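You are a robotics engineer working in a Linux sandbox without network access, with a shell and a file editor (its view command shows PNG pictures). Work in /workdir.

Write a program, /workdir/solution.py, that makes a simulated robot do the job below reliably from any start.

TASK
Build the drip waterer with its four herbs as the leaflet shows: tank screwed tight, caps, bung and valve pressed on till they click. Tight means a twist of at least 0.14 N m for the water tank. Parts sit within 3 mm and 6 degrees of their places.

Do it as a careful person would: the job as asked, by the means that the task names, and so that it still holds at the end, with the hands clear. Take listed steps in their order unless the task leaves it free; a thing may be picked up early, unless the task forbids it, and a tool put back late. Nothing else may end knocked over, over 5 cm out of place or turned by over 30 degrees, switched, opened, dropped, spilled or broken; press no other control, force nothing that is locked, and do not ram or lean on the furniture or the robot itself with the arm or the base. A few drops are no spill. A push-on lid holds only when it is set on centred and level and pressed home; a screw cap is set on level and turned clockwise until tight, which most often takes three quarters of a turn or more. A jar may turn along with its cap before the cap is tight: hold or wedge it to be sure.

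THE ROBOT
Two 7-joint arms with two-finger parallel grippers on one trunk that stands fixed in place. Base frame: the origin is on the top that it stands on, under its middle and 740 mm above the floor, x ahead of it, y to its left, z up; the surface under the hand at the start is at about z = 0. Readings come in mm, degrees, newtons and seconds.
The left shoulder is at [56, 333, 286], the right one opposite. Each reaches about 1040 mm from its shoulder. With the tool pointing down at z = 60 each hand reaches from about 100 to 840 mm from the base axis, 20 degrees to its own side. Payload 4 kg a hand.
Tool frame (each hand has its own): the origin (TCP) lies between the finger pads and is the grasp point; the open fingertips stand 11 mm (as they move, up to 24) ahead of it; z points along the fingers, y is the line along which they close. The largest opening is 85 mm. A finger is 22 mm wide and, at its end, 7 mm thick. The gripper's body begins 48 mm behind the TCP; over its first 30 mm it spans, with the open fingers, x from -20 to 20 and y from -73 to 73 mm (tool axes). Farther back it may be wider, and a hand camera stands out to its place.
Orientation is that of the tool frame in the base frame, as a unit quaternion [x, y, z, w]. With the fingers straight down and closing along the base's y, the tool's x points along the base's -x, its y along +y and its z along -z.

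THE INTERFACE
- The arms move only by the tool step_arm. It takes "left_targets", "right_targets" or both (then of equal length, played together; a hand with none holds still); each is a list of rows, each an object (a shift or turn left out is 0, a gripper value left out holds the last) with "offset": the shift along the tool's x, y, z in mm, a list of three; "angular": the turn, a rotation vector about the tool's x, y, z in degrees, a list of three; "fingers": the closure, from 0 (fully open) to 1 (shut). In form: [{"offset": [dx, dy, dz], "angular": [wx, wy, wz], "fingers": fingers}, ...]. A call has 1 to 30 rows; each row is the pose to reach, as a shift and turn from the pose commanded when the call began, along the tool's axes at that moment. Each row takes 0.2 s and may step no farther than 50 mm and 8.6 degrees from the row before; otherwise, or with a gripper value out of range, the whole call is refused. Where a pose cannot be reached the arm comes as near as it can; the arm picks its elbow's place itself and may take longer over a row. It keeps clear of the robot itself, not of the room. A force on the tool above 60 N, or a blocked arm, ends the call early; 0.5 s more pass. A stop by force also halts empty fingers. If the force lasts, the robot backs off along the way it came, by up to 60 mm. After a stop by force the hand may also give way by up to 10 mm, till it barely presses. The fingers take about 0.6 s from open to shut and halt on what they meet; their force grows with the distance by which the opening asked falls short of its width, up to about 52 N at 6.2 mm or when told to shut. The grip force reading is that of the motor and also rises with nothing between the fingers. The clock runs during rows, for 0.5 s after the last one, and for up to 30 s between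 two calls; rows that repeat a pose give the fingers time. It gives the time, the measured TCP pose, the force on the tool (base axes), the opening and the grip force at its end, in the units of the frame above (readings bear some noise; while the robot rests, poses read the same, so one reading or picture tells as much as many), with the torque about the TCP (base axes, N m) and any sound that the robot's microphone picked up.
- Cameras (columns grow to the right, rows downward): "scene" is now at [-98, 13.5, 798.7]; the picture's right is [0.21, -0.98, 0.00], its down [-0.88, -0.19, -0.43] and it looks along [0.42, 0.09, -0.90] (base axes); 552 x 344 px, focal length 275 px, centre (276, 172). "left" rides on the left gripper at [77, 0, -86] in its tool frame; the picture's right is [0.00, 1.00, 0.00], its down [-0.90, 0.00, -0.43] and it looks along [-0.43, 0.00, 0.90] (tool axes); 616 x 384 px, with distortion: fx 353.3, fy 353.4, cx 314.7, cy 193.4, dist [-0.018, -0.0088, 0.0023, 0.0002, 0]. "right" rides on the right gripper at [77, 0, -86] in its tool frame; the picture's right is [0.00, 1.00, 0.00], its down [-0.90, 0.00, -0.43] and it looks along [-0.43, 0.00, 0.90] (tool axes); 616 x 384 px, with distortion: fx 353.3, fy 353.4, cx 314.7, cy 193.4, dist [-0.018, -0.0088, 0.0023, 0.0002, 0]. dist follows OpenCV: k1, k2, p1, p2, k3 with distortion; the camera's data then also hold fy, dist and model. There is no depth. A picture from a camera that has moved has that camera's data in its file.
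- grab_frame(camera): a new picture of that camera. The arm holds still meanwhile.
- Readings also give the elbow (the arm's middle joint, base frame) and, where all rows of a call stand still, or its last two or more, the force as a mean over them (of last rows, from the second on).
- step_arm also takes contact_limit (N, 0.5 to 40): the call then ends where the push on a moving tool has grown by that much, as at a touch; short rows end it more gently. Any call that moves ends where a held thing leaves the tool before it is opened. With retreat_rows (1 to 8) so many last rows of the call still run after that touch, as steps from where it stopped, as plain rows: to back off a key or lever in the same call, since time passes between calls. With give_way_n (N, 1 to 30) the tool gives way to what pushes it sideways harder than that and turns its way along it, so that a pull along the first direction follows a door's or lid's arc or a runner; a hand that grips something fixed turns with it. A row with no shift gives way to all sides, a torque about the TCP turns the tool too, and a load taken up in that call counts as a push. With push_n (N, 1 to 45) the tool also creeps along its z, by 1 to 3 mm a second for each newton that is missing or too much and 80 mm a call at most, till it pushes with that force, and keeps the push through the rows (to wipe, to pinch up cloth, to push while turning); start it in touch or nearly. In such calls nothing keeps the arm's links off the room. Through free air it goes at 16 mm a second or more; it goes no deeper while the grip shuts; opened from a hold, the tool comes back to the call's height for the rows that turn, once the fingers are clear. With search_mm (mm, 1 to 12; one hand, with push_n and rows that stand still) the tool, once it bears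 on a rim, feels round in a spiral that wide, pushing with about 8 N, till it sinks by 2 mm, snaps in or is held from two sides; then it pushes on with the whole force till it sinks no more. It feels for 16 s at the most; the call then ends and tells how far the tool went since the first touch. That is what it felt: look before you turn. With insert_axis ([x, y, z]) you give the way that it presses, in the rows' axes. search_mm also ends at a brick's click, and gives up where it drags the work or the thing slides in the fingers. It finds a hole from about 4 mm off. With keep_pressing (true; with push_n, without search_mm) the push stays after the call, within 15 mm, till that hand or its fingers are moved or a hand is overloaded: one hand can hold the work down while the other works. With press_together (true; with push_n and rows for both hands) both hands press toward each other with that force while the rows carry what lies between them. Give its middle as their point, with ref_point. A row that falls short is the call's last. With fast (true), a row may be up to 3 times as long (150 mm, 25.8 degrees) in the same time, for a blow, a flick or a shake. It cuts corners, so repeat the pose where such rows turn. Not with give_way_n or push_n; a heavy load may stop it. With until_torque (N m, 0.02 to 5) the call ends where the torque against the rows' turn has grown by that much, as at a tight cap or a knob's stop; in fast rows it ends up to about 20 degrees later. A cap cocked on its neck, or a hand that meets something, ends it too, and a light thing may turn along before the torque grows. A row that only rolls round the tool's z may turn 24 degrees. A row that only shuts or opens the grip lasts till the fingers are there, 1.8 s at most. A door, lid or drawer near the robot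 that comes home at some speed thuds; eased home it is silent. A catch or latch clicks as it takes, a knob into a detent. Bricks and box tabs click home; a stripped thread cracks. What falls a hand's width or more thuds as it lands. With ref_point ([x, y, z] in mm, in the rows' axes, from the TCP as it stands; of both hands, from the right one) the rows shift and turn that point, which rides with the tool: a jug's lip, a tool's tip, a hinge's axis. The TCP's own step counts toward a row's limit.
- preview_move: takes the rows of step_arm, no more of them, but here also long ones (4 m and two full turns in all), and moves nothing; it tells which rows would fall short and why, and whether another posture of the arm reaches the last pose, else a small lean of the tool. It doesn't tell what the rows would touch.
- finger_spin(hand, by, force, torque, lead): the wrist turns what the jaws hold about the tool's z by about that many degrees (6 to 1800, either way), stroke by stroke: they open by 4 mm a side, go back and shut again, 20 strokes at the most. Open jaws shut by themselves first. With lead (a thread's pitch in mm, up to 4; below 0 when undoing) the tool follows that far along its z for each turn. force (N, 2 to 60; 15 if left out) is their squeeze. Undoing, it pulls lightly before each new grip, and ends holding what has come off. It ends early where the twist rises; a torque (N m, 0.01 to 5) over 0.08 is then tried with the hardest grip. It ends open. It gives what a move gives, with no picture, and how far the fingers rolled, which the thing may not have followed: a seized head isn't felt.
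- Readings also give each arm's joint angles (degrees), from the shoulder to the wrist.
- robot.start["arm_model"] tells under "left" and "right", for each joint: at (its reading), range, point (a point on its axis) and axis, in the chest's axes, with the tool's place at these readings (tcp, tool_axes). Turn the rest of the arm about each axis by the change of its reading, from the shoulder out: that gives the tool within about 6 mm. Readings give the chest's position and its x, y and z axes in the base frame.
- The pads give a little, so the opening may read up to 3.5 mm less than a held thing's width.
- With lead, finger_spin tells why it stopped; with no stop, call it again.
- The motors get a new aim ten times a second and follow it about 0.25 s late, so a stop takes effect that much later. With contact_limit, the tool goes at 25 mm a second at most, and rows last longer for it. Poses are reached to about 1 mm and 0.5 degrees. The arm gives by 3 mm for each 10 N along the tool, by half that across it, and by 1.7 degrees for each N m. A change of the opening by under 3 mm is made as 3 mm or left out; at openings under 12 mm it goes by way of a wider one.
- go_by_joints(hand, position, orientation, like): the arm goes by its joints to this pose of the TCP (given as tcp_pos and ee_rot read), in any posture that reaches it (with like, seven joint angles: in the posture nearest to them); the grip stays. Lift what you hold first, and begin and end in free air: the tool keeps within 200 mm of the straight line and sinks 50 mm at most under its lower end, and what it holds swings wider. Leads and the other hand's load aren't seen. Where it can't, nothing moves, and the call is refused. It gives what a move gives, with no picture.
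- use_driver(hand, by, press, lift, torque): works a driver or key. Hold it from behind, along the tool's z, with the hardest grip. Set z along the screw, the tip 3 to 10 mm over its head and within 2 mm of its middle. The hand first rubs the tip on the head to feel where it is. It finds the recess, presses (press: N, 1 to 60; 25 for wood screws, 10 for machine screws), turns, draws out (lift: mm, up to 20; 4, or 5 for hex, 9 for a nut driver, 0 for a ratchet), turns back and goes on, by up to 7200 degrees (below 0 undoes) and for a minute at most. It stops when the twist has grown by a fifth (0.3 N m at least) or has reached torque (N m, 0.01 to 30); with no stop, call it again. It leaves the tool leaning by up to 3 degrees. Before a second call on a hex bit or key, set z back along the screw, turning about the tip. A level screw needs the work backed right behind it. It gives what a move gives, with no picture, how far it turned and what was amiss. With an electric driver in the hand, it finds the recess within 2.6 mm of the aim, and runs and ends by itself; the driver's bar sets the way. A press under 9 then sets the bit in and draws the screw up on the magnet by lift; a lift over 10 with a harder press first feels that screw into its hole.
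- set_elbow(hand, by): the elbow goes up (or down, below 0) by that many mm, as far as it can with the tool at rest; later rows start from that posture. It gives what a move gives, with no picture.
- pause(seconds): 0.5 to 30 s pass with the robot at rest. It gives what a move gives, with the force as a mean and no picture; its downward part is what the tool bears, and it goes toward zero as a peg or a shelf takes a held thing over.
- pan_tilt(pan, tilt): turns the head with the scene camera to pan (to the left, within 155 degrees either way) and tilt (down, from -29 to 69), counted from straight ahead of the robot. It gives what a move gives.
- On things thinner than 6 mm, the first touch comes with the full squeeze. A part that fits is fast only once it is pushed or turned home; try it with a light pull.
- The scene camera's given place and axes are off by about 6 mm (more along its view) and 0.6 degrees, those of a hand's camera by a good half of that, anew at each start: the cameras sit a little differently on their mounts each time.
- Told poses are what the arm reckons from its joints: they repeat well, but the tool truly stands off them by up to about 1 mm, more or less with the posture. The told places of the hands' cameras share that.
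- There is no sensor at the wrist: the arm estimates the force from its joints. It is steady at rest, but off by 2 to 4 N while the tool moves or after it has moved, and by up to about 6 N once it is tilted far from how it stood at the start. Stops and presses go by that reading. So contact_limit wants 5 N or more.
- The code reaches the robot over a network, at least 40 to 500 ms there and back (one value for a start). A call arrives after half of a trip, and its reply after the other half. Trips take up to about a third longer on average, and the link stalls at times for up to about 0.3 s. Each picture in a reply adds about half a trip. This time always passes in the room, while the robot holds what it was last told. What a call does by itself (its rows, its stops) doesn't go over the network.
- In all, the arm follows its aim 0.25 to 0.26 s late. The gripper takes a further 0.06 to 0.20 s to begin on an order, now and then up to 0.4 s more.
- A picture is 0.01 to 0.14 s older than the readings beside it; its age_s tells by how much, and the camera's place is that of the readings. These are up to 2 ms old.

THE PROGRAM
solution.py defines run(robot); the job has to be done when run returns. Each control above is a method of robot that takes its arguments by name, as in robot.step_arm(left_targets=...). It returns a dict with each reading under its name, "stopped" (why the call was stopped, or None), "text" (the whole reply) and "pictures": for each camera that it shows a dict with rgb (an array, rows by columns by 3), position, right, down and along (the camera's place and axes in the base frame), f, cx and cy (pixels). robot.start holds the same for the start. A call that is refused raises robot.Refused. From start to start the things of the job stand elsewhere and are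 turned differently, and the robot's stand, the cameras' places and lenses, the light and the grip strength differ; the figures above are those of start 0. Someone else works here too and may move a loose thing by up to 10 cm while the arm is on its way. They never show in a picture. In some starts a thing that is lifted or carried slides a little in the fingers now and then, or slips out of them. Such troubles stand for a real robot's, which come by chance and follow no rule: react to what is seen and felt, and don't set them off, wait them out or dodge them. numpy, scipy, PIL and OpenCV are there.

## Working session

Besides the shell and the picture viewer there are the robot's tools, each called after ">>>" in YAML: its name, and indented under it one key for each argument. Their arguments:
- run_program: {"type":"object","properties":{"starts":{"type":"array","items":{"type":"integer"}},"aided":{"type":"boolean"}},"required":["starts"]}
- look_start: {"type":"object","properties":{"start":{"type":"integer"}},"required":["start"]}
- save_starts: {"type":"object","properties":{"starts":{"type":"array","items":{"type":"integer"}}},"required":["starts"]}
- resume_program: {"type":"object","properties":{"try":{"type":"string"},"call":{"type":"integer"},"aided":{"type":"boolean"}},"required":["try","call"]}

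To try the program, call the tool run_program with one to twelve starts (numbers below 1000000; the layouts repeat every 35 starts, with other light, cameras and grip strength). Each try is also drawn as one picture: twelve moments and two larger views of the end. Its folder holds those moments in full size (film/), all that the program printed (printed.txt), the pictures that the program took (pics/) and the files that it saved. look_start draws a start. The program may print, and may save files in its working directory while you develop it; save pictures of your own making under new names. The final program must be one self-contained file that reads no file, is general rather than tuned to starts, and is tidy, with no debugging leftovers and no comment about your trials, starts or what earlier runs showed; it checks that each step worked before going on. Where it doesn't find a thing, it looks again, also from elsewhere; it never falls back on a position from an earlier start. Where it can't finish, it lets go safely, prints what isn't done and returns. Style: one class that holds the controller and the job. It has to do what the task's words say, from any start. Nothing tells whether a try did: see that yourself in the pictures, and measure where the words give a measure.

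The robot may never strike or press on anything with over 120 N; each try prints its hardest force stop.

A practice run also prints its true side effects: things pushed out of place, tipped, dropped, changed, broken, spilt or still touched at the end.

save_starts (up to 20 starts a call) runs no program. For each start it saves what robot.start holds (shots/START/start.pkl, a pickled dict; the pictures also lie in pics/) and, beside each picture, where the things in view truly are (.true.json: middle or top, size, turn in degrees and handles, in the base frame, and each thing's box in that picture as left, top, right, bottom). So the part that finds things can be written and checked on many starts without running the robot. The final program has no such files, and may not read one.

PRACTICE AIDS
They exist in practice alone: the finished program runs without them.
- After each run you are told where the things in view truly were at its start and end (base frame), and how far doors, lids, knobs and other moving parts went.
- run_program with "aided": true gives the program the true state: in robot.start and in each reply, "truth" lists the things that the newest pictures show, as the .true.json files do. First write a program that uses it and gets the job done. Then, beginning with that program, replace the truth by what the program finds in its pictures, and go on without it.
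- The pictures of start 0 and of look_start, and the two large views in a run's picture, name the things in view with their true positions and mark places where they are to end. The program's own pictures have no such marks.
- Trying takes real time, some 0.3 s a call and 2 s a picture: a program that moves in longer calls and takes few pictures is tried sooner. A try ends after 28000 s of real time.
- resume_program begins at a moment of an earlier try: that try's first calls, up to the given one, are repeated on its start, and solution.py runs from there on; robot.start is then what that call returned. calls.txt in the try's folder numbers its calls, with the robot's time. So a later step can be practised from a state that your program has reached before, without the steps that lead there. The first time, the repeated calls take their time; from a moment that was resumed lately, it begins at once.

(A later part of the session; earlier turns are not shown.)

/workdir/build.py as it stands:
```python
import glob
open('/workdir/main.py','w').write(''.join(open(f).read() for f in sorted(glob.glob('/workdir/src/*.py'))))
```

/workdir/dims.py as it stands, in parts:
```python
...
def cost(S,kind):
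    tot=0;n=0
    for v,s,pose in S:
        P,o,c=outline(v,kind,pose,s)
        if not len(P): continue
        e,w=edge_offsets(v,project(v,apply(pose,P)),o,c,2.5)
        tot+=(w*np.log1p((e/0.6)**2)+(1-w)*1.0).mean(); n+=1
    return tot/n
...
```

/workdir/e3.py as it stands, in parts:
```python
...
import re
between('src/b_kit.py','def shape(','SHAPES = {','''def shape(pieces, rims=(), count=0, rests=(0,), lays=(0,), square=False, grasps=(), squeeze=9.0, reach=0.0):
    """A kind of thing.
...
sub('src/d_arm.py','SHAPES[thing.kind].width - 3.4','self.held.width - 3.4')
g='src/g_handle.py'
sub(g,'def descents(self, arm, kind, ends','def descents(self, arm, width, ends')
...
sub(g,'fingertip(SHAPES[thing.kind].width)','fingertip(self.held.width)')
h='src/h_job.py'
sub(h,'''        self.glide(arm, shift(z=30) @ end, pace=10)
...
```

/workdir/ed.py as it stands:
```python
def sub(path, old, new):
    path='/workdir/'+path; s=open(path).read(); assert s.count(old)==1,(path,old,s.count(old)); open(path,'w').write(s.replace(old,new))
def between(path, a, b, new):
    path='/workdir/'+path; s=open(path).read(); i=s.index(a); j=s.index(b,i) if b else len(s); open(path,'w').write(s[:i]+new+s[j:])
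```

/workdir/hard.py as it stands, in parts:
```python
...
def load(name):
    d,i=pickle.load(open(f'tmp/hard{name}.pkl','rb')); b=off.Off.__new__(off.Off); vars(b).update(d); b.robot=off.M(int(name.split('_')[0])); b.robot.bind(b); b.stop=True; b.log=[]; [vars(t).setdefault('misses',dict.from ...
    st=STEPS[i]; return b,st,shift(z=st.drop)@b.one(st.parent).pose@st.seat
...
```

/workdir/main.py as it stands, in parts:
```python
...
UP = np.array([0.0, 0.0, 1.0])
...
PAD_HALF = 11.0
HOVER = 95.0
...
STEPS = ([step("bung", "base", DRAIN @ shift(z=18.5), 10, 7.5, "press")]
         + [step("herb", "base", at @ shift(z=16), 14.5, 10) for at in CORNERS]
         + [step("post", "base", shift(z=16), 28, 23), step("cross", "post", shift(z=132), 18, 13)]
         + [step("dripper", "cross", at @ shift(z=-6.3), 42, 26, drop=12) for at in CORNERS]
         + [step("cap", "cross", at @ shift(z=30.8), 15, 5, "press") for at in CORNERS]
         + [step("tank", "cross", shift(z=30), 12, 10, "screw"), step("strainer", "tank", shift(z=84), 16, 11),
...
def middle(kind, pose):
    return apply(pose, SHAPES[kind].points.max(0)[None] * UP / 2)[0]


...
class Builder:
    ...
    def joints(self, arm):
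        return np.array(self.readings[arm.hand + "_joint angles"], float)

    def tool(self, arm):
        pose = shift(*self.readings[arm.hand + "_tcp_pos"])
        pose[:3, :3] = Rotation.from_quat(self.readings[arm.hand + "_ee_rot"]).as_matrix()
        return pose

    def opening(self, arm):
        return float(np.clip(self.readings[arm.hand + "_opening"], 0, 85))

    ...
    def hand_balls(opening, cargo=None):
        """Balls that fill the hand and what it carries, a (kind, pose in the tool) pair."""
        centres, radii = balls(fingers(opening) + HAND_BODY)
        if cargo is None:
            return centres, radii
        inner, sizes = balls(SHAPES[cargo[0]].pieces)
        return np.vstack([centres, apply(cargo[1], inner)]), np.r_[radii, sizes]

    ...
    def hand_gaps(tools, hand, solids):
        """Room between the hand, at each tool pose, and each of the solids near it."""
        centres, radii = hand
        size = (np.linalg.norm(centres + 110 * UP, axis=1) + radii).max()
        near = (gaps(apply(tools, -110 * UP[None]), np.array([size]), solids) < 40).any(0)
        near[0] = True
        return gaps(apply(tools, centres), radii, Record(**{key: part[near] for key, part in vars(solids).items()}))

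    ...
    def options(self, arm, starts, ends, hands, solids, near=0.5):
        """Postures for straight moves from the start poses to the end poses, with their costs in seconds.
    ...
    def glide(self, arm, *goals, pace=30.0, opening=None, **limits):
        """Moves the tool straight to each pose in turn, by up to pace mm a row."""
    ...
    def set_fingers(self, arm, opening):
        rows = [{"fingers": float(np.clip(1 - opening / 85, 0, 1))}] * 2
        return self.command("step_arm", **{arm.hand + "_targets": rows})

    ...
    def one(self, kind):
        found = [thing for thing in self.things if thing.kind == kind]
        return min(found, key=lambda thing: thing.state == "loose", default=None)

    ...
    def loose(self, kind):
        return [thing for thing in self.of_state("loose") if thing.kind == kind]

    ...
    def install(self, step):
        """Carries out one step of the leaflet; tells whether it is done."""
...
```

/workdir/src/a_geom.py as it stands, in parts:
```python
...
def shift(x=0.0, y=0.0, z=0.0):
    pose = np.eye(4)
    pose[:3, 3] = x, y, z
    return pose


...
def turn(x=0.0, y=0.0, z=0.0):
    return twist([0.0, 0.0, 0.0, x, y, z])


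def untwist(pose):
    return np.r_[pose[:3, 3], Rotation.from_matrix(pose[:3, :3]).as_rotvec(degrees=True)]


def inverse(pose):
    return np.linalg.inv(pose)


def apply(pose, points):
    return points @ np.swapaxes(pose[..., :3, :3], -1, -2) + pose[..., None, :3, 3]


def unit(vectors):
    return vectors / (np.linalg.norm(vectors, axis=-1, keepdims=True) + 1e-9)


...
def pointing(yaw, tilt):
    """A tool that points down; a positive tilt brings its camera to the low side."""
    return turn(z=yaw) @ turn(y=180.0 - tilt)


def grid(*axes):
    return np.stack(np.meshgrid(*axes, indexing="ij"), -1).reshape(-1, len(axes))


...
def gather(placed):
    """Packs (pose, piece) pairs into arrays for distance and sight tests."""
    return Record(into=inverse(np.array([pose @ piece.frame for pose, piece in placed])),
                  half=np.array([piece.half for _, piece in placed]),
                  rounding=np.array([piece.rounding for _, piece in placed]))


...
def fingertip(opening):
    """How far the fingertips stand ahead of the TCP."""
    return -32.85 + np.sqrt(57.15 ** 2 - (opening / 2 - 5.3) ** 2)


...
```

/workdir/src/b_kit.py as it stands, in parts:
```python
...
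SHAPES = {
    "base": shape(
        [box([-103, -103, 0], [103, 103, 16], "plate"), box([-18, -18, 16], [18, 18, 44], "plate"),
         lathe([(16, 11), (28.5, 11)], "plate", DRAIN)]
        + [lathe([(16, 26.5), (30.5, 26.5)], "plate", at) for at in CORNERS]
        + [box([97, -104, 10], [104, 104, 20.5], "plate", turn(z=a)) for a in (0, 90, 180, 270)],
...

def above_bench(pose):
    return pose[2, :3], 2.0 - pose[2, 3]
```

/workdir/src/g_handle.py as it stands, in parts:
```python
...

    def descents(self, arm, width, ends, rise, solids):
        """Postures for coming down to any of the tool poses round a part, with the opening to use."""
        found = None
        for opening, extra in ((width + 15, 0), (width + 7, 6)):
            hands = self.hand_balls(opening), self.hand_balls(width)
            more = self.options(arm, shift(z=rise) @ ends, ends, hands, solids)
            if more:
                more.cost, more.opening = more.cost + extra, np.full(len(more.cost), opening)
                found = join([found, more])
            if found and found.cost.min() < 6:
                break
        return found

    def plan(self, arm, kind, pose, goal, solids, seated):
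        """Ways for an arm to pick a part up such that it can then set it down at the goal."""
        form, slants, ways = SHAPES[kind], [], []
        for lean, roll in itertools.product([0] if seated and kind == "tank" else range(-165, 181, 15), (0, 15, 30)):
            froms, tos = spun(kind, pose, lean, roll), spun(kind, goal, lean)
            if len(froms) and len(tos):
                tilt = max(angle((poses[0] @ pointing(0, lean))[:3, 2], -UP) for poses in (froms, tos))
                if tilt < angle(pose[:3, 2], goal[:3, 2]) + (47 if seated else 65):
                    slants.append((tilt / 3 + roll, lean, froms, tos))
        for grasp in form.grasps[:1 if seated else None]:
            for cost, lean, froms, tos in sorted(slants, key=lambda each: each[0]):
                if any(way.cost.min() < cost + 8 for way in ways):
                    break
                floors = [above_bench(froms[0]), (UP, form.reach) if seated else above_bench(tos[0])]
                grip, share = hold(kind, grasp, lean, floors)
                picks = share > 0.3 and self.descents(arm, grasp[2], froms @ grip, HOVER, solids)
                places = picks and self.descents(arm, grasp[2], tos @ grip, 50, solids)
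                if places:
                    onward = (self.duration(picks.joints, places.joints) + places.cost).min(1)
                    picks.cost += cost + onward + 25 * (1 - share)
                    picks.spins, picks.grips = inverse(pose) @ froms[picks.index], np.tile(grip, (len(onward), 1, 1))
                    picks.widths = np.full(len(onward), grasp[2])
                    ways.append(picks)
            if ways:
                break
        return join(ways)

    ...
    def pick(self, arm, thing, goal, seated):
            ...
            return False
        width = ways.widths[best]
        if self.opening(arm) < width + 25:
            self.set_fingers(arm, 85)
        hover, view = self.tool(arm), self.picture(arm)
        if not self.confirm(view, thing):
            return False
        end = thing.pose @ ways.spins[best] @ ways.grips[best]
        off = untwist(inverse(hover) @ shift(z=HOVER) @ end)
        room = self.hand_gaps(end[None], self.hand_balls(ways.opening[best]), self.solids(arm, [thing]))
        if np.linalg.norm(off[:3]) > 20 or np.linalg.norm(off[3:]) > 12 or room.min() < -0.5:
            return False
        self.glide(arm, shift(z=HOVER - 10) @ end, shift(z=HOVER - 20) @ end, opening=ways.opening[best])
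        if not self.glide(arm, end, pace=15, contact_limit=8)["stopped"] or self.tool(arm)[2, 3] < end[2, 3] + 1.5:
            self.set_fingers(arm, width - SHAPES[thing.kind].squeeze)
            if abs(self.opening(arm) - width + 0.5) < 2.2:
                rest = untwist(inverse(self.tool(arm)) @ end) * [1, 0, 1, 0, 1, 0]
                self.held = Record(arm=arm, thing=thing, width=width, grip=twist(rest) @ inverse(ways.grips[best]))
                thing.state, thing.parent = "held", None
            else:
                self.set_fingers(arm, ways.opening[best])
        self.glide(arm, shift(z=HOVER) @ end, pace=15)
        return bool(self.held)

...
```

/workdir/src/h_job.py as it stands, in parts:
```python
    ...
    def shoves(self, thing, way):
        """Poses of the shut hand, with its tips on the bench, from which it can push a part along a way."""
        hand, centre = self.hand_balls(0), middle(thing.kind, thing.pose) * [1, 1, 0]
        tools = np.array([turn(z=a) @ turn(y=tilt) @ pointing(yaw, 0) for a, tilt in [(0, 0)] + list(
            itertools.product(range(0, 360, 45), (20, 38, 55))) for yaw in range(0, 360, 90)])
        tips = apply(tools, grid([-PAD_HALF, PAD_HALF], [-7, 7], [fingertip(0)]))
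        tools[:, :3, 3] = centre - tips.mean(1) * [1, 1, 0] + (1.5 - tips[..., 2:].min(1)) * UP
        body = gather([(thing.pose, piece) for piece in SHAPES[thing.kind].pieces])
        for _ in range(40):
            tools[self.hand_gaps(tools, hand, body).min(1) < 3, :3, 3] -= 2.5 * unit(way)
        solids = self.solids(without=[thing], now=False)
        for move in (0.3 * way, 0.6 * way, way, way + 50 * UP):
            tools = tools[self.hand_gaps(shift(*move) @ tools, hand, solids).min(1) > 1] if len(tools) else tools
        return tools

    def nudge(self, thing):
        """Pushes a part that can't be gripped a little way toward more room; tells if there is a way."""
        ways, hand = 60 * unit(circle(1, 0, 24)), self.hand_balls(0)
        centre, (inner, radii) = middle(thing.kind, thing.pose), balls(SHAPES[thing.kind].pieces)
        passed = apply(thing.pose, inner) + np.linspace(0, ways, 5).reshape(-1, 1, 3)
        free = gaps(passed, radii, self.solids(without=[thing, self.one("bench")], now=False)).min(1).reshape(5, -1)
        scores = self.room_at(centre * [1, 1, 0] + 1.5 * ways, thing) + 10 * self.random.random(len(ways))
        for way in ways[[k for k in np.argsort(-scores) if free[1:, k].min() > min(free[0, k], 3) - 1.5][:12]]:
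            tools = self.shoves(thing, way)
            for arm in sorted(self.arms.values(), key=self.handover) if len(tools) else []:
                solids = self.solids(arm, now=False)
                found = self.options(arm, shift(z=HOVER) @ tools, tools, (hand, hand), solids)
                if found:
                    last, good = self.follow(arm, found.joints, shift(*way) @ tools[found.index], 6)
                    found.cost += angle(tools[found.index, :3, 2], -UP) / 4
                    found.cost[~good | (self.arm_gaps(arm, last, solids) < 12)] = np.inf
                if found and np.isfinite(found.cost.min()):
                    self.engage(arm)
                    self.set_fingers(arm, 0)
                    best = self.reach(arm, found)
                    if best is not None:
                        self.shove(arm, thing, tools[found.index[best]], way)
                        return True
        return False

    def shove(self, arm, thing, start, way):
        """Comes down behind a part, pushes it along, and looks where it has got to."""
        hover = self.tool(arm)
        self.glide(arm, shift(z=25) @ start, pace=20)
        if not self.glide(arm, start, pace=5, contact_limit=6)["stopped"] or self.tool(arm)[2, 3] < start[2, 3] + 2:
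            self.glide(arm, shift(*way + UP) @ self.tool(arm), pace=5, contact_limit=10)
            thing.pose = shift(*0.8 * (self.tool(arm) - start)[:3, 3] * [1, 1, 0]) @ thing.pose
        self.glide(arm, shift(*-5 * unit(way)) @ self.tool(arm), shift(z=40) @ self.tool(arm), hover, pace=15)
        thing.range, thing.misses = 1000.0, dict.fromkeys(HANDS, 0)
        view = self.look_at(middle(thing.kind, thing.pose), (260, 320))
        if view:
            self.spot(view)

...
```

```bash
cd /workdir && cat src/c_see.py; cat dev2.py
```

```text
# ---------------------------------------------------------------------------- pictures

CHANNELS = {"light": (0.33, 0.34, 0.33), "black": (-0.5, -0.4, -0.1), "white": (0, 0, 1), "clear": (-1, 0, 1),
            "red": (1, -1, 0), "clay": (1.5, -1.5, 0), "yellow": (0, 1, -1), "blue": (-1, 0, 1),
            "green": (-1, 1, 0), "metal": (0, 0, 0)}


def project(view, points):
    """Pixels of the points; those behind or far beside the camera land outside the picture."""
    local = apply(inverse(view.camera), points)
    x, y = np.clip(local[:, :2] / np.maximum(local[:, 2:], 5.0), -2, 2).T
    k1, k2, p1, p2 = view.distortion[:4]
    r2 = x * x + y * y
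    gain = 1 + k1 * r2 + k2 * r2 * r2
    return np.c_[x * gain + 2 * p1 * x * y + p2 * (r2 + 2 * x * x),
                 y * gain + 2 * p2 * x * y + p1 * (r2 + 2 * y * y)] * view.focal + view.centre


def ground(view, pixels, z):
    """Where the pixels' rays meet the level z."""
    flat = (np.array(pixels, float).reshape(-1, 1, 2) - view.centre) / view.focal
    flat = cv2.undistortPoints(flat, np.eye(3), view.distortion)[:, 0]
    rays = np.c_[flat, np.ones(len(flat))] @ view.camera[:3, :3].T
    eye = view.camera[:3, 3]
    return eye + rays * (z - eye[2]) / np.minimum(rays[:, 2:], -0.05)


def framed(view, pixels, border=4):
    return np.all((pixels > border) & (pixels < np.array(view.rgb.shape[1::-1]) - 1 - border), axis=1)


def sample(image, pixels):
    pixels = pixels.astype(np.float32)
    return cv2.remap(image, pixels[..., 0], pixels[..., 1], cv2.INTER_LINEAR, borderMode=cv2.BORDER_REPLICATE)


def outline(view, kind, pose, solids):
    """Points (in its own frame) on a thing's visible edges, their outward directions and colour channels."""
    form, eye = SHAPES[kind], view.camera[:3, 3]
    hulls, edges = [], []
    for piece in form.pieces:
        if apply(inverse(view.camera) @ pose, piece.points)[:, 2].min() < 15:
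            continue
        pixels = project(view, apply(pose, piece.points))
        order = cv2.convexHull(pixels.astype(np.float32), returnPoints=False)[::-1, 0]
        hulls.append(pixels[order])
        if piece.colour in CHANNELS:
            edges.append((piece.points[order], piece.points[np.roll(order, -1)], piece.colour, len(hulls) - 1))
    for edge in form.rims:
        if angle(pose[:3, :3] @ edge.normal, eye - apply(pose, edge.start)[0]) < 68:
            edges.append((edge.start, edge.end, edge.colour, -1))
    if not edges:
        return np.zeros((3, 0, 3))
    start, end = (np.vstack([edge[k] for edge in edges]) for k in (0, 1))
    channels = np.vstack([np.tile(CHANNELS[edge[2]], (len(edge[0]), 1)) for edge in edges])
    owner = np.concatenate([np.full(len(edge[0]), edge[3]) for edge in edges])
    lengths = np.linalg.norm(project(view, apply(pose, end)) - project(view, apply(pose, start)), axis=1)
    counts = np.clip(np.diff(np.r_[0, np.cumsum(lengths / 3).round()]), 0, 24).astype(int)
    index = np.repeat(np.arange(len(counts)), counts)
    share = (np.concatenate([np.arange(n) for n in counts]) + 0.5) / counts[index]
    points = start[index] + share[:, None] * (end - start)[index]
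    placed = apply(pose, points)
    pixels = project(view, placed)
    along = unit(project(view, apply(pose, points + 0.01 * (end - start)[index])) - pixels)
    keep = framed(view, pixels) & ~hidden(eye, placed, solids, pad=1.5)
    for number, hull in enumerate(hulls):
        sides = unit(np.roll(hull, -1, 0) - hull)
        depth = (pixels[:, None] - hull)[..., 0] * sides[:, 1] - (pixels[:, None] - hull)[..., 1] * sides[:, 0]
        keep &= (depth.min(1) < -1.5) | np.isin(owner[index], (number, -1))
    on_rim = keep & (owner[index] < 0)
    keep[on_rim] = ~hidden(eye, placed[on_rim] + unit(eye - placed[on_rim]), gather([(pose, p) for p in form.pieces]))
    return points[keep], np.c_[-along[:, 1], along[:, 0]][keep], channels[index][keep]


def edge_offsets(view, pixels, outward, channels, reach):
    """How far out along each direction the picture's edge lies, and how clear it is.

    An edge is a drop in the colour channel; with a channel of zeros, any change.
    """
    steps = np.arange(-np.ceil(reach) - 1, np.ceil(reach) + 1.1, 0.5)
    values = sample(view.logs, pixels[:, None] + steps[:, None] * outward[:, None])
    change = values[:, :-4] - values[:, 4:]
    drop = np.where(channels.any(1)[:, None], (change * channels[:, None]).sum(2), np.linalg.norm(change, axis=2))
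    best = np.argmax(np.minimum(drop, 0.3 * drop + 0.2) * np.exp(-0.5 * (steps[2:-2] / reach) ** 2), axis=1)
    offsets, across = steps[2:-2][best], np.linspace(-2, 2, 9)
    for _ in range(2):
        colours = sample(view.rgb, pixels[:, None] + (offsets[:, None] + across)[..., None] * outward[:, None])
        change = colours[:, :1] - colours[:, -1:]
        inside = ((colours - colours[:, -1:]) * change).sum(2) / ((change ** 2).sum(2) + 1e-6)
        offsets = offsets + np.clip(0.5 * np.clip(inside, 0, 1).sum(1) - 2.25, -0.8, 0.8)
    return offsets, np.clip(drop[np.arange(len(best)), best] / 0.1 - 0.5, 0, 1)


def align(view, solids, kind, pose, spread, frame=None, reach=3.0):
    """Fits a thing's pose to the edges in a picture.

    spread: how far the pose may be off, along and about the axes of frame (by default level
    axes at the thing's middle); reach: how many mm to look for the edges.  The result's
    support is the share of the visible outline that the picture confirms.
    """
    if frame is None:
        frame = shift(*middle(kind, pose))
    spread, change, local = np.array(spread, float), np.zeros(6), inverse(frame) @ pose
    free = np.flatnonzero(spread)
    reach = max(2.5, reach * view.focal[0] / np.linalg.norm(frame[:3, 3] - view.camera[:3, 3]))
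    for span in np.r_[np.geomspace(reach, 2, 2 + int(np.log2(reach))), 1.5]:
        points, outward, channels = outline(view, kind, frame @ twist(change) @ local, solids)
        if not len(points):
            return Record(pose=pose, change=change, count=0, support=0.0)
        pixels, *moved = (project(view, apply(frame @ twist(change + nudge) @ local, points))
                          for nudge in np.r_[np.zeros((1, 6)), 0.01 * np.eye(6)[free]])
        slopes = ((moved - pixels) * outward).sum(2).T / 0.01
        errors, clear = edge_offsets(view, pixels, outward, channels, span)
        left = errors
        for scale in np.array([4, 2, 1, 1]) * max(0.6, span / 5):
            weights = clear / (1 + (left / scale) ** 2) * min(1, 50 / len(errors)) / 0.4 ** 2
            normal = slopes.T @ (slopes * weights[:, None]) + np.diag(spread[free] ** -2)
            step = np.linalg.solve(normal, slopes.T @ (errors * weights) - change[free] / spread[free] ** 2)
            left = errors - slopes @ step
        change[free] += step
    return Record(pose=frame @ twist(change) @ local, change=change, count=len(left),
                  support=((np.abs(left) < 1.2) & (clear > 0.4)).sum() / max(len(left), 12))


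def middle(kind, pose):
    return apply(pose, SHAPES[kind].points.max(0)[None] * UP / 2)[0]


def resting(kind, tilt, heading, x, y, level=0.0):
    """The pose of a thing that lies with its middle over (x, y)."""
    pose = turn(z=heading) @ turn(y=tilt)
    pose[:3, 3] = (np.array([x, y, 0.0]) - middle(kind, pose)) * [1, 1, 0]
    return shift(z=level - apply(pose, SHAPES[kind].points)[:, 2].min()) @ pose


def open_pixels(view, solids, bench=None):
    """Which pixels look at the bench top with no solid between; with the bench's pose, at this kit's bay."""
    rows, columns = view.rgb.shape[:2]
    spots = ground(view, grid(range(2, rows, 4), range(2, columns, 4))[:, ::-1], 2.0)
    free = ~hidden(view.camera[:3, 3], spots, solids, pad=2.0)
    if bench is not None:
        spots = apply(inverse(bench), spots)[:, :2]
        free &= np.all((spots > BAY[0] - 10) & (spots < BAY[1] + 10), 1)
    return cv2.resize(cv2.erode(np.uint8(free).reshape(rows // 4, -1), np.ones((3, 3))), (columns, rows)) > 0


def from_above(view, image, xs, ys, z):
    """An image laid on the level z; what the picture doesn't show is 0."""
    pixels = project(view, grid(xs, ys, [z]))
    return sample(image, pixels.reshape(len(xs), len(ys), 2)) * framed(view, pixels, 1).reshape(len(xs), len(ys))


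def evidence(view, valid):
    """For each colour, how much every pixel speaks for it (1) or against it (-1); 0 where it isn't valid."""
    warmth, tint = np.moveaxis(view.logs @ np.float32([[0.55, 0.83], [0.28, -1.38], [-0.83, 0.55]]), 2, 0)
    light = view.logs[..., 1]
    wood = valid & (warmth > 0.27) & (np.abs(tint) < 0.14)
    if wood.sum() > 2000:
        tint = tint - np.median(tint[wood])
    wood = (wood & (np.abs(tint) < 0.08)).astype(np.float32)

    def nearby(values, usual):
        for size, weight in ((161, 0.002), (35, 0.03)):
            usual = (cv2.blur(values * wood, (size, size)) + weight * usual) / (cv2.blur(wood, (size, size)) + weight)
        return usual

    shade, pale = nearby(light, np.median(light)) - light, 1 - warmth / nearby(warmth, 0.5)
    plain = (0.17 - np.abs(tint)) / 0.05
    maps = {"red": [(tint - 0.42) / 0.15], "clay": [(tint - 0.1) / 0.06, (0.55 - tint) / 0.1],
            "yellow": [(-tint - 0.2) / 0.1, (warmth - 0.6) / 0.15], "blue": [(-warmth - 0.17) / 0.12],
            "green": [(-tint - 0.16) / 0.08, (0.6 - warmth) / 0.1, (warmth + 0.55) / 0.1],
            "black": [(shade + 0.6 * pale - 0.55) / 0.2, (shade - 0.1) / 0.15, plain + 1],
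            "plate": [(pale - 0.55) / 0.15, plain], "white": [(pale - 0.4) / 0.15, plain, (0.75 - shade) / 0.2],
            "clear": [(pale - 0.3) / 0.25, plain], "paper": [(pale - 0.5) / 0.15], "hole": [(shade - 0.45) / 0.25]}
    maps = {colour: np.clip(np.min(parts, axis=0), -1, 1) * valid for colour, parts in maps.items()}
    clutter = np.max([maps[colour] for colour in maps if colour != "hole"] + [np.float32(0.3) * ~valid], axis=0)
    return {**maps, "soil": np.maximum(maps["black"], maps["green"]), "clutter": clutter, "valid": np.float32(valid)}


def stencils(view, kind, pose, origin, scale, size):
    """The thing's picture, as one mask for each of its colours."""
    def mask(points):
        pixels = (project(view, apply(pose, points)) - origin) * scale
        hull = cv2.convexHull((16 * (pixels - 0.5 * unit(pixels - pixels.mean(0)))).astype(np.int32))
        return cv2.fillConvexPoly(np.zeros((size, size), np.float32), hull, 1, shift=4)

    if kind == "tank" and pose[2, 2] > 0.9:
        # Upright, the clear tank shows only its rim and, through its mouth, its floor.
        outer, mouth, floor = (mask(circle(radius, z, 24)) for radius, z in ((30, 100), (26.3, 100), (27, 17.5)))
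        return {"clear": outer - mouth, "green": mouth * floor}
    pieces, masks, covered = [piece for piece in SHAPES[kind].pieces if piece.colour], {}, 0
    for piece in sorted(pieces, key=lambda piece: np.linalg.norm((pose @ piece.frame - view.camera)[:3, 3])):
        shown = mask(piece.points) * (1 - covered)
        masks[piece.colour], covered = masks.get(piece.colour, 0) + shown, covered + shown
    return masks


def match(view, maps, kind, poses, slack, size=64):
    """Slides a thing from the poses over the bench, by up to slack, to where its colours fit best."""
    centre = middle(kind, poses[0])
    scale = size * apply(inverse(view.camera), centre[None])[0, 2] / (2.6 * SHAPES[kind].size * view.focal[0])
    margin = int(size * slack / (2.6 * SHAPES[kind].size)) + 1
    pixel = project(view, centre[None])[0]
    origin = pixel - size / 2 / scale
    warp = np.c_[scale * np.eye(2), margin - scale * origin]
    colours = {piece.colour for piece in SHAPES[kind].pieces if piece.colour} | {"valid", "clutter"}
    crops = {colour: cv2.warpAffine(maps[colour], warp, (size + 2 * margin,) * 2) for colour in colours}
    best = None
    for pose in poses:
        masks = stencils(view, kind, pose, origin, scale, size)
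        whole = sum(masks.values())
        ring = cv2.dilate(whole, np.ones((11, 11))) - cv2.dilate(whole, np.ones((5, 5)))
        masks["clutter"] = -ring * whole.sum() / (ring.sum() + 1)
        scores = sum(cv2.matchTemplate(crops[colour], mask, cv2.TM_CCORR) for colour, mask in masks.items())
        row, column = np.unravel_index(np.argmax(scores), scores.shape)
        score = scores[row, column]
        if best is None or score > best.area * scale ** 2:
            move = ground(view, pixel + np.array([column - margin, row - margin]) / scale, centre[2])[0] - centre
            shown = (crops["valid"][row:row + size, column:column + size] * whole).sum() / (whole.sum() + 1)
            best = Record(kind=kind, pose=shift(*move) @ pose, area=score / scale ** 2,
                          quality=score / (whole.sum() + 1), shown=shown)
    return best


def recognise(view, maps, kind, x, y, slack, level=0.0):
    """The best of all the ways in which a thing can lie near (x, y)."""
    form, found = SHAPES[kind], []
    for tilt in form.rests:
        span = 360 if tilt % 180 else 90 if form.square else 1
        poses = [resting(kind, tilt, heading, x, y, level) for heading in range(0, span, 15)]
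        pose = match(view, maps, kind, poses, slack).pose
        around = shift(*middle(kind, pose))
        poses = [around @ turn(z=by) @ inverse(around) @ pose for by in (range(-9, 10, 3) if span > 1 else [0])]
        found.append(match(view, maps, kind, poses, 0.2 * form.size))
    return max(found, key=lambda each: each.area * (1.04 if each is found[0] else 1))


def blobs(view, maps, kind, colour):
    """Places on the bench where the picture has a patch of the colour, of about a thing's size."""
    form = SHAPES[kind]
    mask = cv2.morphologyEx((maps[colour] > 0).astype(np.uint8), cv2.MORPH_OPEN, np.ones((2, 2)))
    _, _, stats, centres = cv2.connectedComponentsWithStats(mask)
    places = ground(view, centres, middle(kind, resting(kind, form.rests[0], 0, 0, 0))[2])
    areas = stats[:, 4] * (apply(inverse(view.camera), places)[:, 2] / view.focal[0] / form.size) ** 2
    return [places[k] for k in np.argsort(-areas) if k and 0.13 < areas[k] < 5]


def erase(view, maps, kind, pose):
    """Takes the pixels that a thing explains out of the evidence."""
    covered = np.zeros(view.rgb.shape[:2], np.uint8)
    for piece in SHAPES[kind].pieces:
        cv2.fillConvexPoly(covered, cv2.convexHull(project(view, apply(pose, piece.points)).astype(np.int32)), 1)
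    covered = cv2.dilate(covered, np.ones((3, 3))) > 0
    for image in maps.values():
        image[covered] = 0


def sightings(view, maps, hints):
    """The parts that a picture shows, at patches of their colours or near (kind, place) hints."""
    taken = []
    for seeds in (hints, []):
        seeds = seeds + [(kind, place) for kind, form in SHAPES.items() if form.count
                         for colour in {piece.colour: 0 for piece in form.pieces}
                         for place in blobs(view, maps, kind, colour)]
        readings = [recognise(view, maps, kind, *place[:2], 0.7 * SHAPES[kind].size) for kind, place in seeds]
        for reading in sorted(readings, key=lambda each: -each.area * abs(each.quality)):
            found = match(view, maps, reading.kind, [reading.pose], 0)
            if found.shown > 0.6 and found.quality > 0.45:
                taken.append(found)
                erase(view, maps, found.kind, found.pose)
    return taken


def same_turn(thing, pose):
    """Of the poses that look the same for a standing thing, the one nearest to its last."""
    if abs(pose[2, 2]) < 0.9 or thing.pose[2, 2] * pose[2, 2] < 0.9:
        return pose
    spin = untwist(inverse(pose) @ thing.pose)[5]
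    return pose @ turn(z=90 * np.round(spin / 90) if SHAPES[thing.kind].square else spin)


def hollow(view, solids, at, radius):
    """How much darker a hole at this pose is than the face round it; 0 if it doesn't show."""
    inner, outer = (apply(at, circle(size, 0, 12)) for size in (0.5 * radius, radius + 2.2))
    if hidden(view.camera[:3, 3], outer, solids).any() or not framed(view, project(view, outer)).all():
        return 0.0
    return np.subtract(*(np.median(sample(view.logs[..., 1], project(view, ring)[None])) for ring in (outer, inner)))
"""dev harness: logs estimates against truth, saves states for resuming"""
from main import *
import main, pickle, os, sys, time, traceback
from rec import Rec
np.set_printoptions(precision=1,suppress=True,linewidth=220)
NAMES={'waterer base':'base','square post':'post','pipe cross':'cross','potted herb':'herb','dripper':'dripper','tank strainer':'strainer','tank lid':'lid','dripper cap':'cap','water tank':'tank','drain bung':'bung','air valve':'valve'}
def truth_list(r):
    T=r.get('truth') or []
    return T['things'] if isinstance(T,dict) else T
class Dev(Builder):
    truth={}
    def picture(s,arm=None):
        v=Builder.picture(s,arm); s.truth={'truth':s.robot.last.get('truth')}; v.n=s.robot.n; return v
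    def true(s,kind,near):
        T=[t for t in truth_list(s.truth) if NAMES.get(t['name'])==kind]
        return min(T,key=lambda t:np.linalg.norm(np.array(t['centre'])-near)) if T else None
    def fit(s,view,thing,spread,frame=None,reach=3.0):
        f=Builder.fit(s,view,thing,spread,frame,reach); who=sys._getframe(1).f_code.co_name
        c=middle(thing.kind,f.pose); t=s.true(thing.kind,c)
        pickle.dump(Record(n=view.n,who=who,kind=thing.kind,state=thing.state,pose=thing.pose,spread=spread,frame=frame,reach=reach,fit=f,solids=s.solids(view.arm,[thing],seeing=True),camera=view.camera,hand=view.arm.hand,tool=s.tool(view.arm),opening=s.opening(view.arm),true=t),FF); FF.flush()
        if who!='fit_held' or spread[0]<1: print(f'  [{view.n}] {who} {thing.kind} sup {f.support:.2f} n {f.count} ch',f.change,'at',c,'err',t and (c-t['centre']),t and (t['yaw'],t['tilt']))
        return f
    def measure_held(s,view):
        g=s.held.grip; r=Builder.measure_held(s,view); th=s.held.thing; c=middle(th.kind,th.pose); t=s.true(th.kind,c)
        print(f'  [{view.n}] held {th.kind} slide',untwist(s.held.grip@inverse(g)),'err',t and (c-t['centre']),t and t['tilt']); return r
    def note(s,text):
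        r=s.readings; h=(s.held.arm.hand if s.held else s.lasthand); print('   ',text,'| t',r['time_s'],h,r[h+'_tcp_pos'],'F',r[h+'_wrist_force'],'M',r[h+'_moment'],'o',r[h+'_opening'])
    def pick(s,arm,thing,goal,seated):
        print('  pick',arm.hand,thing.kind,middle(thing.kind,thing.pose),'seated' if seated else ('to',goal[:3,3],goal[:3,2])); r=Builder.pick(s,arm,thing,goal,seated)
        print('   picked',r,'o',s.opening(arm),'tilt %.0f'%angle(s.tool(arm)[:3,2],-UP)); return r
    def engage(s,arm):
        s.lasthand=arm.hand; return Builder.engage(s,arm)
    def install(s,step):
        n=next(k for k,x in enumerate(STEPS) if x is step)
        print('==',n,step.kind,'call',s.robot.n,'t',s.readings['time_s'],'cpu %.0f'%time.process_time())
        if not os.path.exists(f'state{n}.pkl'):
            d={k:v for k,v in vars(s).items() if k not in('robot','truth')}; d['readings']={k:v for k,v in s.readings.items() if k!='pictures'}
            pickle.dump((d,s.robot.n),open(f'state{n}.pkl','wb'))
        s.reached=n; return Builder.install(s,step)
def run(robot,resume=None,last=99):
    global FF
    FF=open('fits.pkl','wb'); out=sys.stdout; sys.stdout=open('log.txt','w',buffering=1); ok=False; b=Dev.__new__(Dev); b.reached=-1; err=''
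    try:
        if resume:
            d,n=pickle.load(open(f'/workdir/runs/{resume[0]}/state{resume[1]}.pkl','rb')); vars(b).update(d); b.robot=Rec(robot); b.robot.n=b.robot.n0=n; first=resume[1]
            pickle.dump(n,open('first_call.pkl','wb'))
        else:
            b.__init__(Rec(robot)); b.survey(); first=0
            print('things',[(t.kind,round(float(t.quality),2)) for t in b.things if t.quality<0.6],len(b.things),'bench',b.one('bench').pose[:2,3]-b.one('post').pose[:2,3])
        ok=b.build(STEPS[first:last])
    except Exception as e:
        traceback.print_exc(file=sys.stdout); err=repr(e)[:200]
    sys.stdout=out; print('ok' if ok else 'FAILED',b.reached,err,'t',b.readings['time_s'],'cpu %.0f'%time.process_time())
```

```bash
cd /workdir && cat hard.py t42.py t40.py off.py mock.py ed.py lg.sh st.py; ls tmp | head -80; ls runs
```

```text
from main import *
import off, pickle, glob, time
from mock import Mock
np.set_printoptions(precision=1,suppress=True,linewidth=200)
def load(name):
    d,i=pickle.load(open(f'tmp/hard{name}.pkl','rb')); b=off.Off.__new__(off.Off); vars(b).update(d); b.robot=off.M(int(name.split('_')[0])); b.robot.bind(b); b.stop=True; b.log=[]; [vars(t).setdefault('misses',dict.fromkeys(HANDS,0)) for t in b.things]; [setattr(a,'parked',False) for a in b.arms.values()]
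    st=STEPS[i]; return b,st,shift(z=st.drop)@b.one(st.parent).pose@st.seat
ALL=['8_9','11_10','12_10','13_10','14_9','14_15','21_9','16_14','29_9','29_11','19_15','12_0']
from hard import *
import sys
for name in sys.argv[1:]:
    b,st,goal=load(name); t=time.process_time(); i=next(j for j,x in enumerate(STEPS) if x is st); b.stop=False
    ok=b.build([x for x in STEPS[i:] if x.kind==st.kind]); print(name,ok,'cpu %.0f sim %.0f'%(time.process_time()-t,b.robot.t),b.log,flush=True)
from hard import *
for name,xy in (('21_9',(21,-82)),('14_9',(110,0)),('11_10',(54,-203)),('16_14',(31,-252))):
    b,st,goal=load(name); th=min(b.loose(st.kind),key=lambda t:np.linalg.norm(middle(t.kind,t.pose)[:2]-xy)); print(name)
    for arm in b.arms.values():
        sol=b.solids(arm,[th],now=False)
        for mode,w,H in (('vert',0,95),('vert',0,50),('bis',.5,95),('axis',.85,95)):
            out=''
            for gi,g in enumerate(SHAPES[th.kind].grasps):
              for roll in (0,15,30):
                o=''
                for lean in range(-165,181,15):
                    f=spun(th.kind,th.pose,lean,roll)
                    if not len(f): continue
                    grip,sh=hold(th.kind,g,lean,[above_bench(f[0])])
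                    if sh<=.3: continue
                    E=f@grip; S=E.copy(); S[:,:3,3]+=H*unit((1-w)*UP-w*E[:,:3,2])
                    p=b.options(arm,S,E,(b.hand_balls(g[2]+7),b.hand_balls(g[2])),sol)
                    if p: o+=f' {lean}:{p.cost.min():.0f}'
                if o: out+=f' |g{gi}r{roll}'+o
            if out: print('  ',arm.hand,mode,H,out[:200])
"""offline planner test with perfect perception"""
from main import *
import main, json, glob, time, sys
from mock import Mock
from aided import NAMES, tpose
class M(Mock):
    pass
class Off(Builder):
    def setup(s,n):
        s.log=[]
        for f in sorted(glob.glob(f'/workdir/shots/{n%35}/pics/*.true.json'))[::-1]:
            for t in json.load(open(f))['things']:
                if t['name'] not in NAMES: continue
                k,p=tpose(t)
                if not any(x.kind==k and np.linalg.norm(x.pose[:3,3]-p[:3,3])<5 for x in s.things): s.add(k,p,'fixed' if k=='base' else 'loose')
        post=s.one('post').pose[:3,3]*[1,1,0]
        s.add('bench',shift(*post+[272,-282,0]),'fixed'); s.one('post').parent=s.add('rack',shift(*post+[-26.5,47,0]),'fixed'); pose=shift(*post+[50,330,0])
        from vt import mkview
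        v=mkview(s.robot.start['pictures']['scene']); maps=evidence(v,open_pixels(v,s.solids(without=s.things,seeing=True)))
        for room,turns in((110,range(-9,10,3)),(15,np.arange(-2,2.1,.5))): f=match(v,maps,'leaflet',[pose@turn(z=a) for a in turns],room,size=160); pose=f.pose
        s.add('leaflet',pose,'fixed'); s.log.append('leaf %s %.2f'%((pose[:2,3]-post[:2]).round(),f.quality))
        rng=np.random.default_rng(n); P=np.array([t.pose[:3,3] for t in s.of_state('loose')])
        for k,f in SHAPES.items():
            while len(s.loose(k))<f.count:
                c=s.bay_cells(15); room=gaps(c[:,None]+10*UP,np.zeros(1),s.solids(without=[s.one('bench')],now=False)).min(1)
                c=c[(room>f.size+12)&(cdist(c,P).min(1)<130)&(c[:,0]<post[0]+130)&(c[:,0]>60)&(c[:,1]>post[1]-200)&(c[:,1]<post[1]+700)]; x,y,_=c[rng.integers(len(c))]
                s.add(k,resting(k,f.rests[0],rng.uniform(0,360),x,y),'loose').fake=True
        for a in s.arms.values(): s.robot.width=0; s.glide(a,shift(z=max(0,370-s.tool(a)[2,3]))@s.tool(a),opening=85)
    def picture(s,arm=None): return Record(arm=arm)
    def confirm(s,v,t): s.robot.width=0; return True
    def set_fingers(s,arm,o):
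        who=sys._getframe(1); s.robot.width=who.f_locals['width'] if who.f_code.co_name=='pick' and o<who.f_locals['width'] else 0
        return Builder.set_fingers(s,arm,o)
    def measure_held(s,v): pass
    def locate(s,v,t): return t.pose
    def sits(s,a,t): return True
    def note(s,t): pass
    def press(s,a,f,t): s.heard='snap'
    def screw(s,a): pass
    def put_down(s,g): s.log.append('relay '+s.held.thing.kind); return Builder.put_down(s,g)
    def spot(s,v): pass
    def search(s,k,c): raise RuntimeError('lost '+k)
    def shove(s,arm,t,st,way): s.log.append(f'nudge {t.kind} {arm.hand} {middle(t.kind,t.pose)[:2].round()} by {way[:2].round()} tool {st[:3,2].round(1)}'); s.robot.width=0; return Builder.shove(s,arm,t,st,way)
    def install(s,st):
        s.cur=st
        try: return Builder.install(s,st)
        except RuntimeError as e:
            s.log.append(f'!{e} '+str([(middle(t.kind,t.pose)[:2].round().tolist(),hasattr(t,"fake")) for t in s.loose(st.kind)])); 
            if s.stop: raise KeyError
            if s.held: s.forget(s.held.thing); s.held=None
            s.add(st.kind,s.one(st.parent).pose@st.seat,'seated'); return True
def make(n,stop=False):
    m=M(n%35); b=Off(m); m.bind(b); b.setup(n); b.stop=stop; return b
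if __name__=='__main__':
    for n in map(int,sys.argv[1:]):
        t=time.process_time(); b=make(n); ok=b.build(STEPS); print(n,ok,'sim %.0f cpu %.0f'%(b.robot.t,time.process_time()-t),b.log,flush=True)
"""kinematic stand-in for offline planner tests"""
from main import *
import lib0, json, time
def post_of(s):
    T=json.load(open(f'/workdir/shots/{s%35}/pics/000_scene.true.json'))['things']
    return np.array([t for t in T if 'post' in t['name']][0]['centre'])*[1,1,0]
class Mock:
    class Refused(Exception): pass
    def __init__(s,start): s.start=lib0.load(start); s.t=0; s.n=0; s.pics=0
    def bind(s,b): s.b=b
    def out(s,arm,q):
        T=s.b.forward(arm,q[None])[0][0]; h=arm.hand; s.n+=1
        return {h+'_joint angles':list(q),h+'_tcp_pos':list(T[:3,3]),h+'_ee_rot':list(Rotation.from_matrix(T[:3,:3]).as_quat()),'stopped':None,'text':''}
    def pan_tilt(s,**k): return {}
    def go_by_joints(s,hand,like,**k):
        arm=s.b.arms[hand]; s.t+=0.5+np.abs(np.array(like)-s.b.joints(arm)).max()/20; return s.out(arm,np.array(like))
    def step_arm(s,**k):
        h='left' if 'left_targets' in k else 'right'; arm=s.b.arms[h]; q=s.b.joints(arm)[None]; T=s.b.tool(arm); r={}
        for row in k[h+'_targets']:
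            q,ok=s.b.follow(arm,q,(T@twist(np.r_[row.get('offset',[0,0,0]),row.get('angular',[0,0,0])].astype(float)))[None]); s.t+=0.2
            if 'fingers' in row: r[h+'_opening']=max(85*(1-row['fingers']),getattr(s,'width',0))
        s.t+=0.5; return {**s.out(arm,q[0]),**r}
    def grab_frame(s,camera):
        p=dict(s.start['pictures'][camera]); s.pics+=1
        if camera!='scene':
            C=s.b.tool(s.b.arms[camera])@CAMERA; p.update(position=C[:3,3],right=C[:3,0],down=C[:3,1],along=C[:3,2])
        return {'pictures':{camera:p}}
def sub(path, old, new):
    path='/workdir/'+path; s=open(path).read(); assert s.count(old)==1,(path,old,s.count(old)); open(path,'w').write(s.replace(old,new))
def between(path, a, b, new):
    path='/workdir/'+path; s=open(path).read(); i=s.index(a); j=s.index(b,i) if b else len(s); open(path,'w').write(s[:i]+new+s[j:])
#!/bin/bash
# lg.sh run from to
awk -v a="$2" -v b="$3" '/^== /{n=$2} n>=a&&n<=b' runs/$1/log.txt | grep -v "the force on the tool changed by as much" | sed -E 's/ M \[[^]]*\]//; s/  +/ /g; s/\[ /[/g' | cut -c1-${4:-150}
from vt import *
import dev2, time
from mock import Mock
def state(run,n):
    d,call=pickle.load(open(f'/workdir/runs/{run}/state{n}.pkl','rb')); b=Builder.__new__(Builder); vars(b).update(d); return b
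R.npy
a.png
b.png
bench.pkl
h1.txt
h2.txt
hard11_10.pkl
hard12_0.pkl
hard12_10.pkl
hard13_10.pkl
hard14_10.pkl
hard14_15.pkl
hard14_9.pkl
hard16_14.pkl
hard19_15.pkl
hard19_18.pkl
hard21_10.pkl
hard21_9.pkl
hard29_11.pkl
hard29_9.pkl
hard8_10.pkl
hard8_9.pkl
held.pkl
l12.png
l33.png
l7.png
mount2left.npy
off1.txt
003_start1
004_start0
005_start0
006_start8
007_start2
008_start0
009_start2
010_start2
011_start2
012_start0
012_start19
012_start29
012_start3
012_start32
012_start8
013_start2
014_start0
014_start19
014_start2
015_start1
015_start5
016_start11
016_start16
016_start17
016_start31
016_start4
016_start6
016_start7
016_start9
017_start0
017_start2
017_start5
018_start0
018_start2
018_start5
019_start0
020_start0
021_start0
021_start2
022_start2
023_start2
024_start0
025_start0
026_start0
027_start2
028_start2
029_start2
030_start19
```

```bash
cd /workdir && cat > e1.py <<'EOF'
from ed import *
sub('src/b_kit.py','''def above_bench(pose):''','''def withdrawn(tools, way, slant=True):
    """The tool poses, drawn back halfway between straight up and along the fingers, or else straight up."""
    tools = tools.copy()
    tools[..., :3, 3] += way * unit(UP - slant * tools[..., :3, 2])
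    return tools


def above_bench(pose):''')
sub('src/g_handle.py','''    def descents(self, arm, width, ends, rise, solids):''','''    def descents(self, arm, width, ends, rise, solids, slant=False):''')
sub('src/g_handle.py','''self.options(arm, shift(z=rise) @ ends, ends, hands, solids)''','''self.options(arm, withdrawn(ends, rise, slant), ends, hands, solids)''')
sub('src/g_handle.py','''self.descents(arm, grasp[2], froms @ grip, HOVER, solids)''','''self.descents(arm, grasp[2], froms @ grip, HOVER, solids, kind != "post")''')
between('src/g_handle.py','''        off = untwist(inverse(hover) @ shift(z=HOVER) @ end)''','''            self.set_fingers(arm, width - SHAPES''','''        high, lower, low = (withdrawn(end, HOVER - way, thing.kind != "post") for way in (0, 10, 20))
        off = untwist(inverse(hover) @ high)
        room = self.hand_gaps(end[None], self.hand_balls(ways.opening[best]), self.solids(arm, [thing]))
        if np.linalg.norm(off[:3]) > 20 or np.linalg.norm(off[3:]) > 12 or room.min() < -0.5:
            return False
        self.glide(arm, lower, low, opening=ways.opening[best])
        if not self.glide(arm, end, pace=15, contact_limit=8)["stopped"] or self.tool(arm)[2, 3] < end[2, 3] + 1.5:
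''')
sub('src/g_handle.py','''        self.glide(arm, shift(z=HOVER) @ end, pace=15)
        return bool(self.held)''','''        self.glide(arm, high, pace=15)
        return bool(self.held)''')
between('src/h_job.py','''        tools = np.array([turn(z=a) @ turn(y=tilt)''','''    def nudge(''','''        tools = np.array([turn(z=a) @ turn(y=tilt) @ pointing(yaw, 0) for a, tilt in [(0, 0)] + list(
            itertools.product(range(0, 360, 45), (20, 38, 55))) for yaw in range(0, 360, 90)])
        tips = apply(tools, grid([-PAD_HALF, PAD_HALF], [-7, 7], [fingertip(0)]))
        tools[:, :3, 3] = centre - tips.mean(1) * [1, 1, 0] + (1.5 - tips[..., 2:].min(1)) * UP
        tools = np.vstack([shift(*aside * np.cross(UP, unit(way))) @ tools for aside in (0, 9, -9)])
        body = gather([(thing.pose, piece) for piece in SHAPES[thing.kind].pieces])
        behind = np.arange(len(tools))
        while len(behind):
            tools[behind, :3, 3] -= 2.5 * unit(way)
            behind = behind[self.hand_gaps(tools[behind], hand, body).min(1) < 3]
        solids = self.solids(without=[thing], now=False)
        for move in (0 * way, 0.3 * way, 0.6 * way, way, way + 50 * UP):
            tools = tools[self.hand_gaps(shift(*move) @ tools, hand, solids).min(1) > 1] if len(tools) else tools
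        return tools

''')
sub('src/h_job.py','''self.options(arm, shift(z=HOVER) @ tools, tools, (hand, hand), solids)''','''self.options(arm, withdrawn(tools, HOVER), tools, (hand, hand), solids)''')
sub('src/h_job.py','''        self.glide(arm, shift(z=25) @ start, pace=20)''','''        self.glide(arm, withdrawn(start, 25), pace=20)''')
sub('src/h_job.py','''self.glide(arm, shift(*-5 * unit(way)) @ self.tool(arm), shift(z=40) @ self.tool(arm), hover, pace=15)''','''self.glide(arm, shift(*-5 * unit(way)) @ self.tool(arm), withdrawn(self.tool(arm), 40), hover, pace=15)''')
EOF
python3 e1.py && python3 build.py && export OMP_NUM_THREADS=1 && (timeout 500 python3 t42.py 8_9 11_10 12_10 13_10 14_9 21_9 > tmp/h1.txt 2>&1 & timeout 500 python3 t42.py 16_14 29_9 29_11 19_15 12_0 14_15 > tmp/h2.txt 2>&1; wait); cut -c1-420 tmp/h1.txt tmp/h2.txt
```

```text
8_9 True cpu 31 sim 90 ['relay dripper', 'relay dripper']
11_10 True cpu 2 sim 38 []
12_10 True cpu 7 sim 49 ['nudge dripper right [ 496. -222.] by [  8. -59.] tool [-0.  0. -1.]']
13_10 True cpu 2 sim 33 []
14_9 True cpu 9 sim 68 ['nudge dripper left [110.   0.] by [ 23. -55.] tool [-0.4  0.4 -0.8]']
21_9 True cpu 3 sim 66 []
16_14 True cpu 1 sim 34 []
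29_9 False cpu 16 sim 62 ['relay dripper', 'relay dripper', 'relay dripper', 'relay dripper', 'relay dripper']
29_11 True cpu 9 sim 125 []
19_15 True cpu 0 sim 33 []
12_0 True cpu 1 sim 31 []
14_15 True cpu 24 sim 126 ['nudge tank left [ 146. -430.] by [37. 48.] tool [-0.4 -0.4 -0.8]', 'nudge tank right [ 176. -391.] by [55. 23.] tool [-0.8  0.  -0.6]', 'relay tank']
```

```bash
cd /workdir && export OMP_NUM_THREADS=1 && cat > t43.py <<'EOF'
from hard import *
import sys
b,st,goal=load('29_9'); i=9; b.stop=False
print([middle(t.kind,t.pose) for t in b.loose('dripper')], b.one('base').pose[:3,3])
oc=b.carry; ot=b.travel; op=b.pick; orr=b.route
def carry(*a):
    r=oc(*a); print('carry',a[0][:3,3],r is not None); return r
def travel(arm,ch):
    r=ot(arm,ch); print('  travel',arm.hand,len(ch.cost),ch.cost.min().round(),r); return r
def pick(arm,t,g,s):
    r=op(arm,t,g,s); print('pick',arm.hand,middle(t.kind,t.pose),s,r,b.tool(arm)[:3,3],b.tool(arm)[:3,2],b.joints(arm)); return r
def route(arm,g):
    r=orr(arm,g); print('    route',g,None if r is None else len(r)); return r
b.carry=carry; b.travel=travel; b.pick=pick; b.route=route
for k in (9,10): print(b.install(STEPS[k]))
EOF
python3 t43.py
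```

```text
[array([  52. , -193. ,    6.2])] [ 258. -189.    0.]
    route [165.8  57.8  43.7 140.7  39.3  59.3  21.5] None
    route [ 165.9   57.9   43.6  140.7 -140.8  -59.2 -158.6] None
  travel right 4 28.0 None
carry [ 199.  -132.   153.7] False
    route [  11.3   69.4   82.8   89.6  -73.1   82.4 -103.7] 1
  travel right 22 7.0 1
carry [ 505.6 -564.5    4.3] True
False
    route [  0. -15.   0.  50.   0.  60. -90.] 1
  travel right 21 1.0 1
    route [ 66.9  79.3 -97.5  85.4  91.9 108.4 125.6] None
    route [  66.9   79.3  -97.5   85.5  -88.2 -108.4  -54.5] None
  travel left 8 79.0 None
pick left [  52.  -193.     6.2] True False [210.  589.8 515.8] [ 0.2  0.4 -0.9] [ 34.1 -36.1  27.4  92.2  45.1 102.8 127.8]
    route [ 60.2  45.1 -25.3  83.5  -2.4  58.2 102. ] 2
  travel left 148 19.0 58
    route [ 43.2  35.5 -30.6  95.6 -21.6  54.3  76.8] 1
  travel left 215 6.0 66
    route [ 60.2  68.  -83.8  86.3  70.6  83.  132.3] None
    route [  60.2   68.   -83.8   86.4 -109.4  -82.9  -47.9] None
  travel left 12 60.0 None
pick left [   4.4 -186.7    6.2] True False [ 109.5 -153.1  196.5] [-0.5 -0.2 -0.8] [ 43.2  35.5 -30.6  95.6 -21.6  54.3  76.8]
    route [ 63.   68.3 -83.4  85.   67.8  85.8  34.1] 2
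  travel left 106 20.0 21
    route [ 40.5  76.2 -99.6  84.5  63.2  89.8  51.4] None
    route [ 47.2  43.  -53.2  79.5  16.5  71.5  83.3] None
    route [  30.9   72.2 -103.4   88.9   56.1   86.7  102.6] 2
  travel left 262 3.0 65
    route [ 54.2  78.2 -98.9  90.9  81.   96.  130.4] 1
  travel left 32 55.0 0
pick left [  49.2 -165.1  101.1] True True [  46.8 -184.5  122.5] [-0.  -0.1 -1. ] [ 54.2  78.1 -98.9  90.9  80.9  95.9 130.4]
    route [  7.8  55.3 -22.  105.5 -75.5  76.5 -24.3] 2
  travel left 16 14.0 4
carry [ 315.  -130.   153.7] True
True
```

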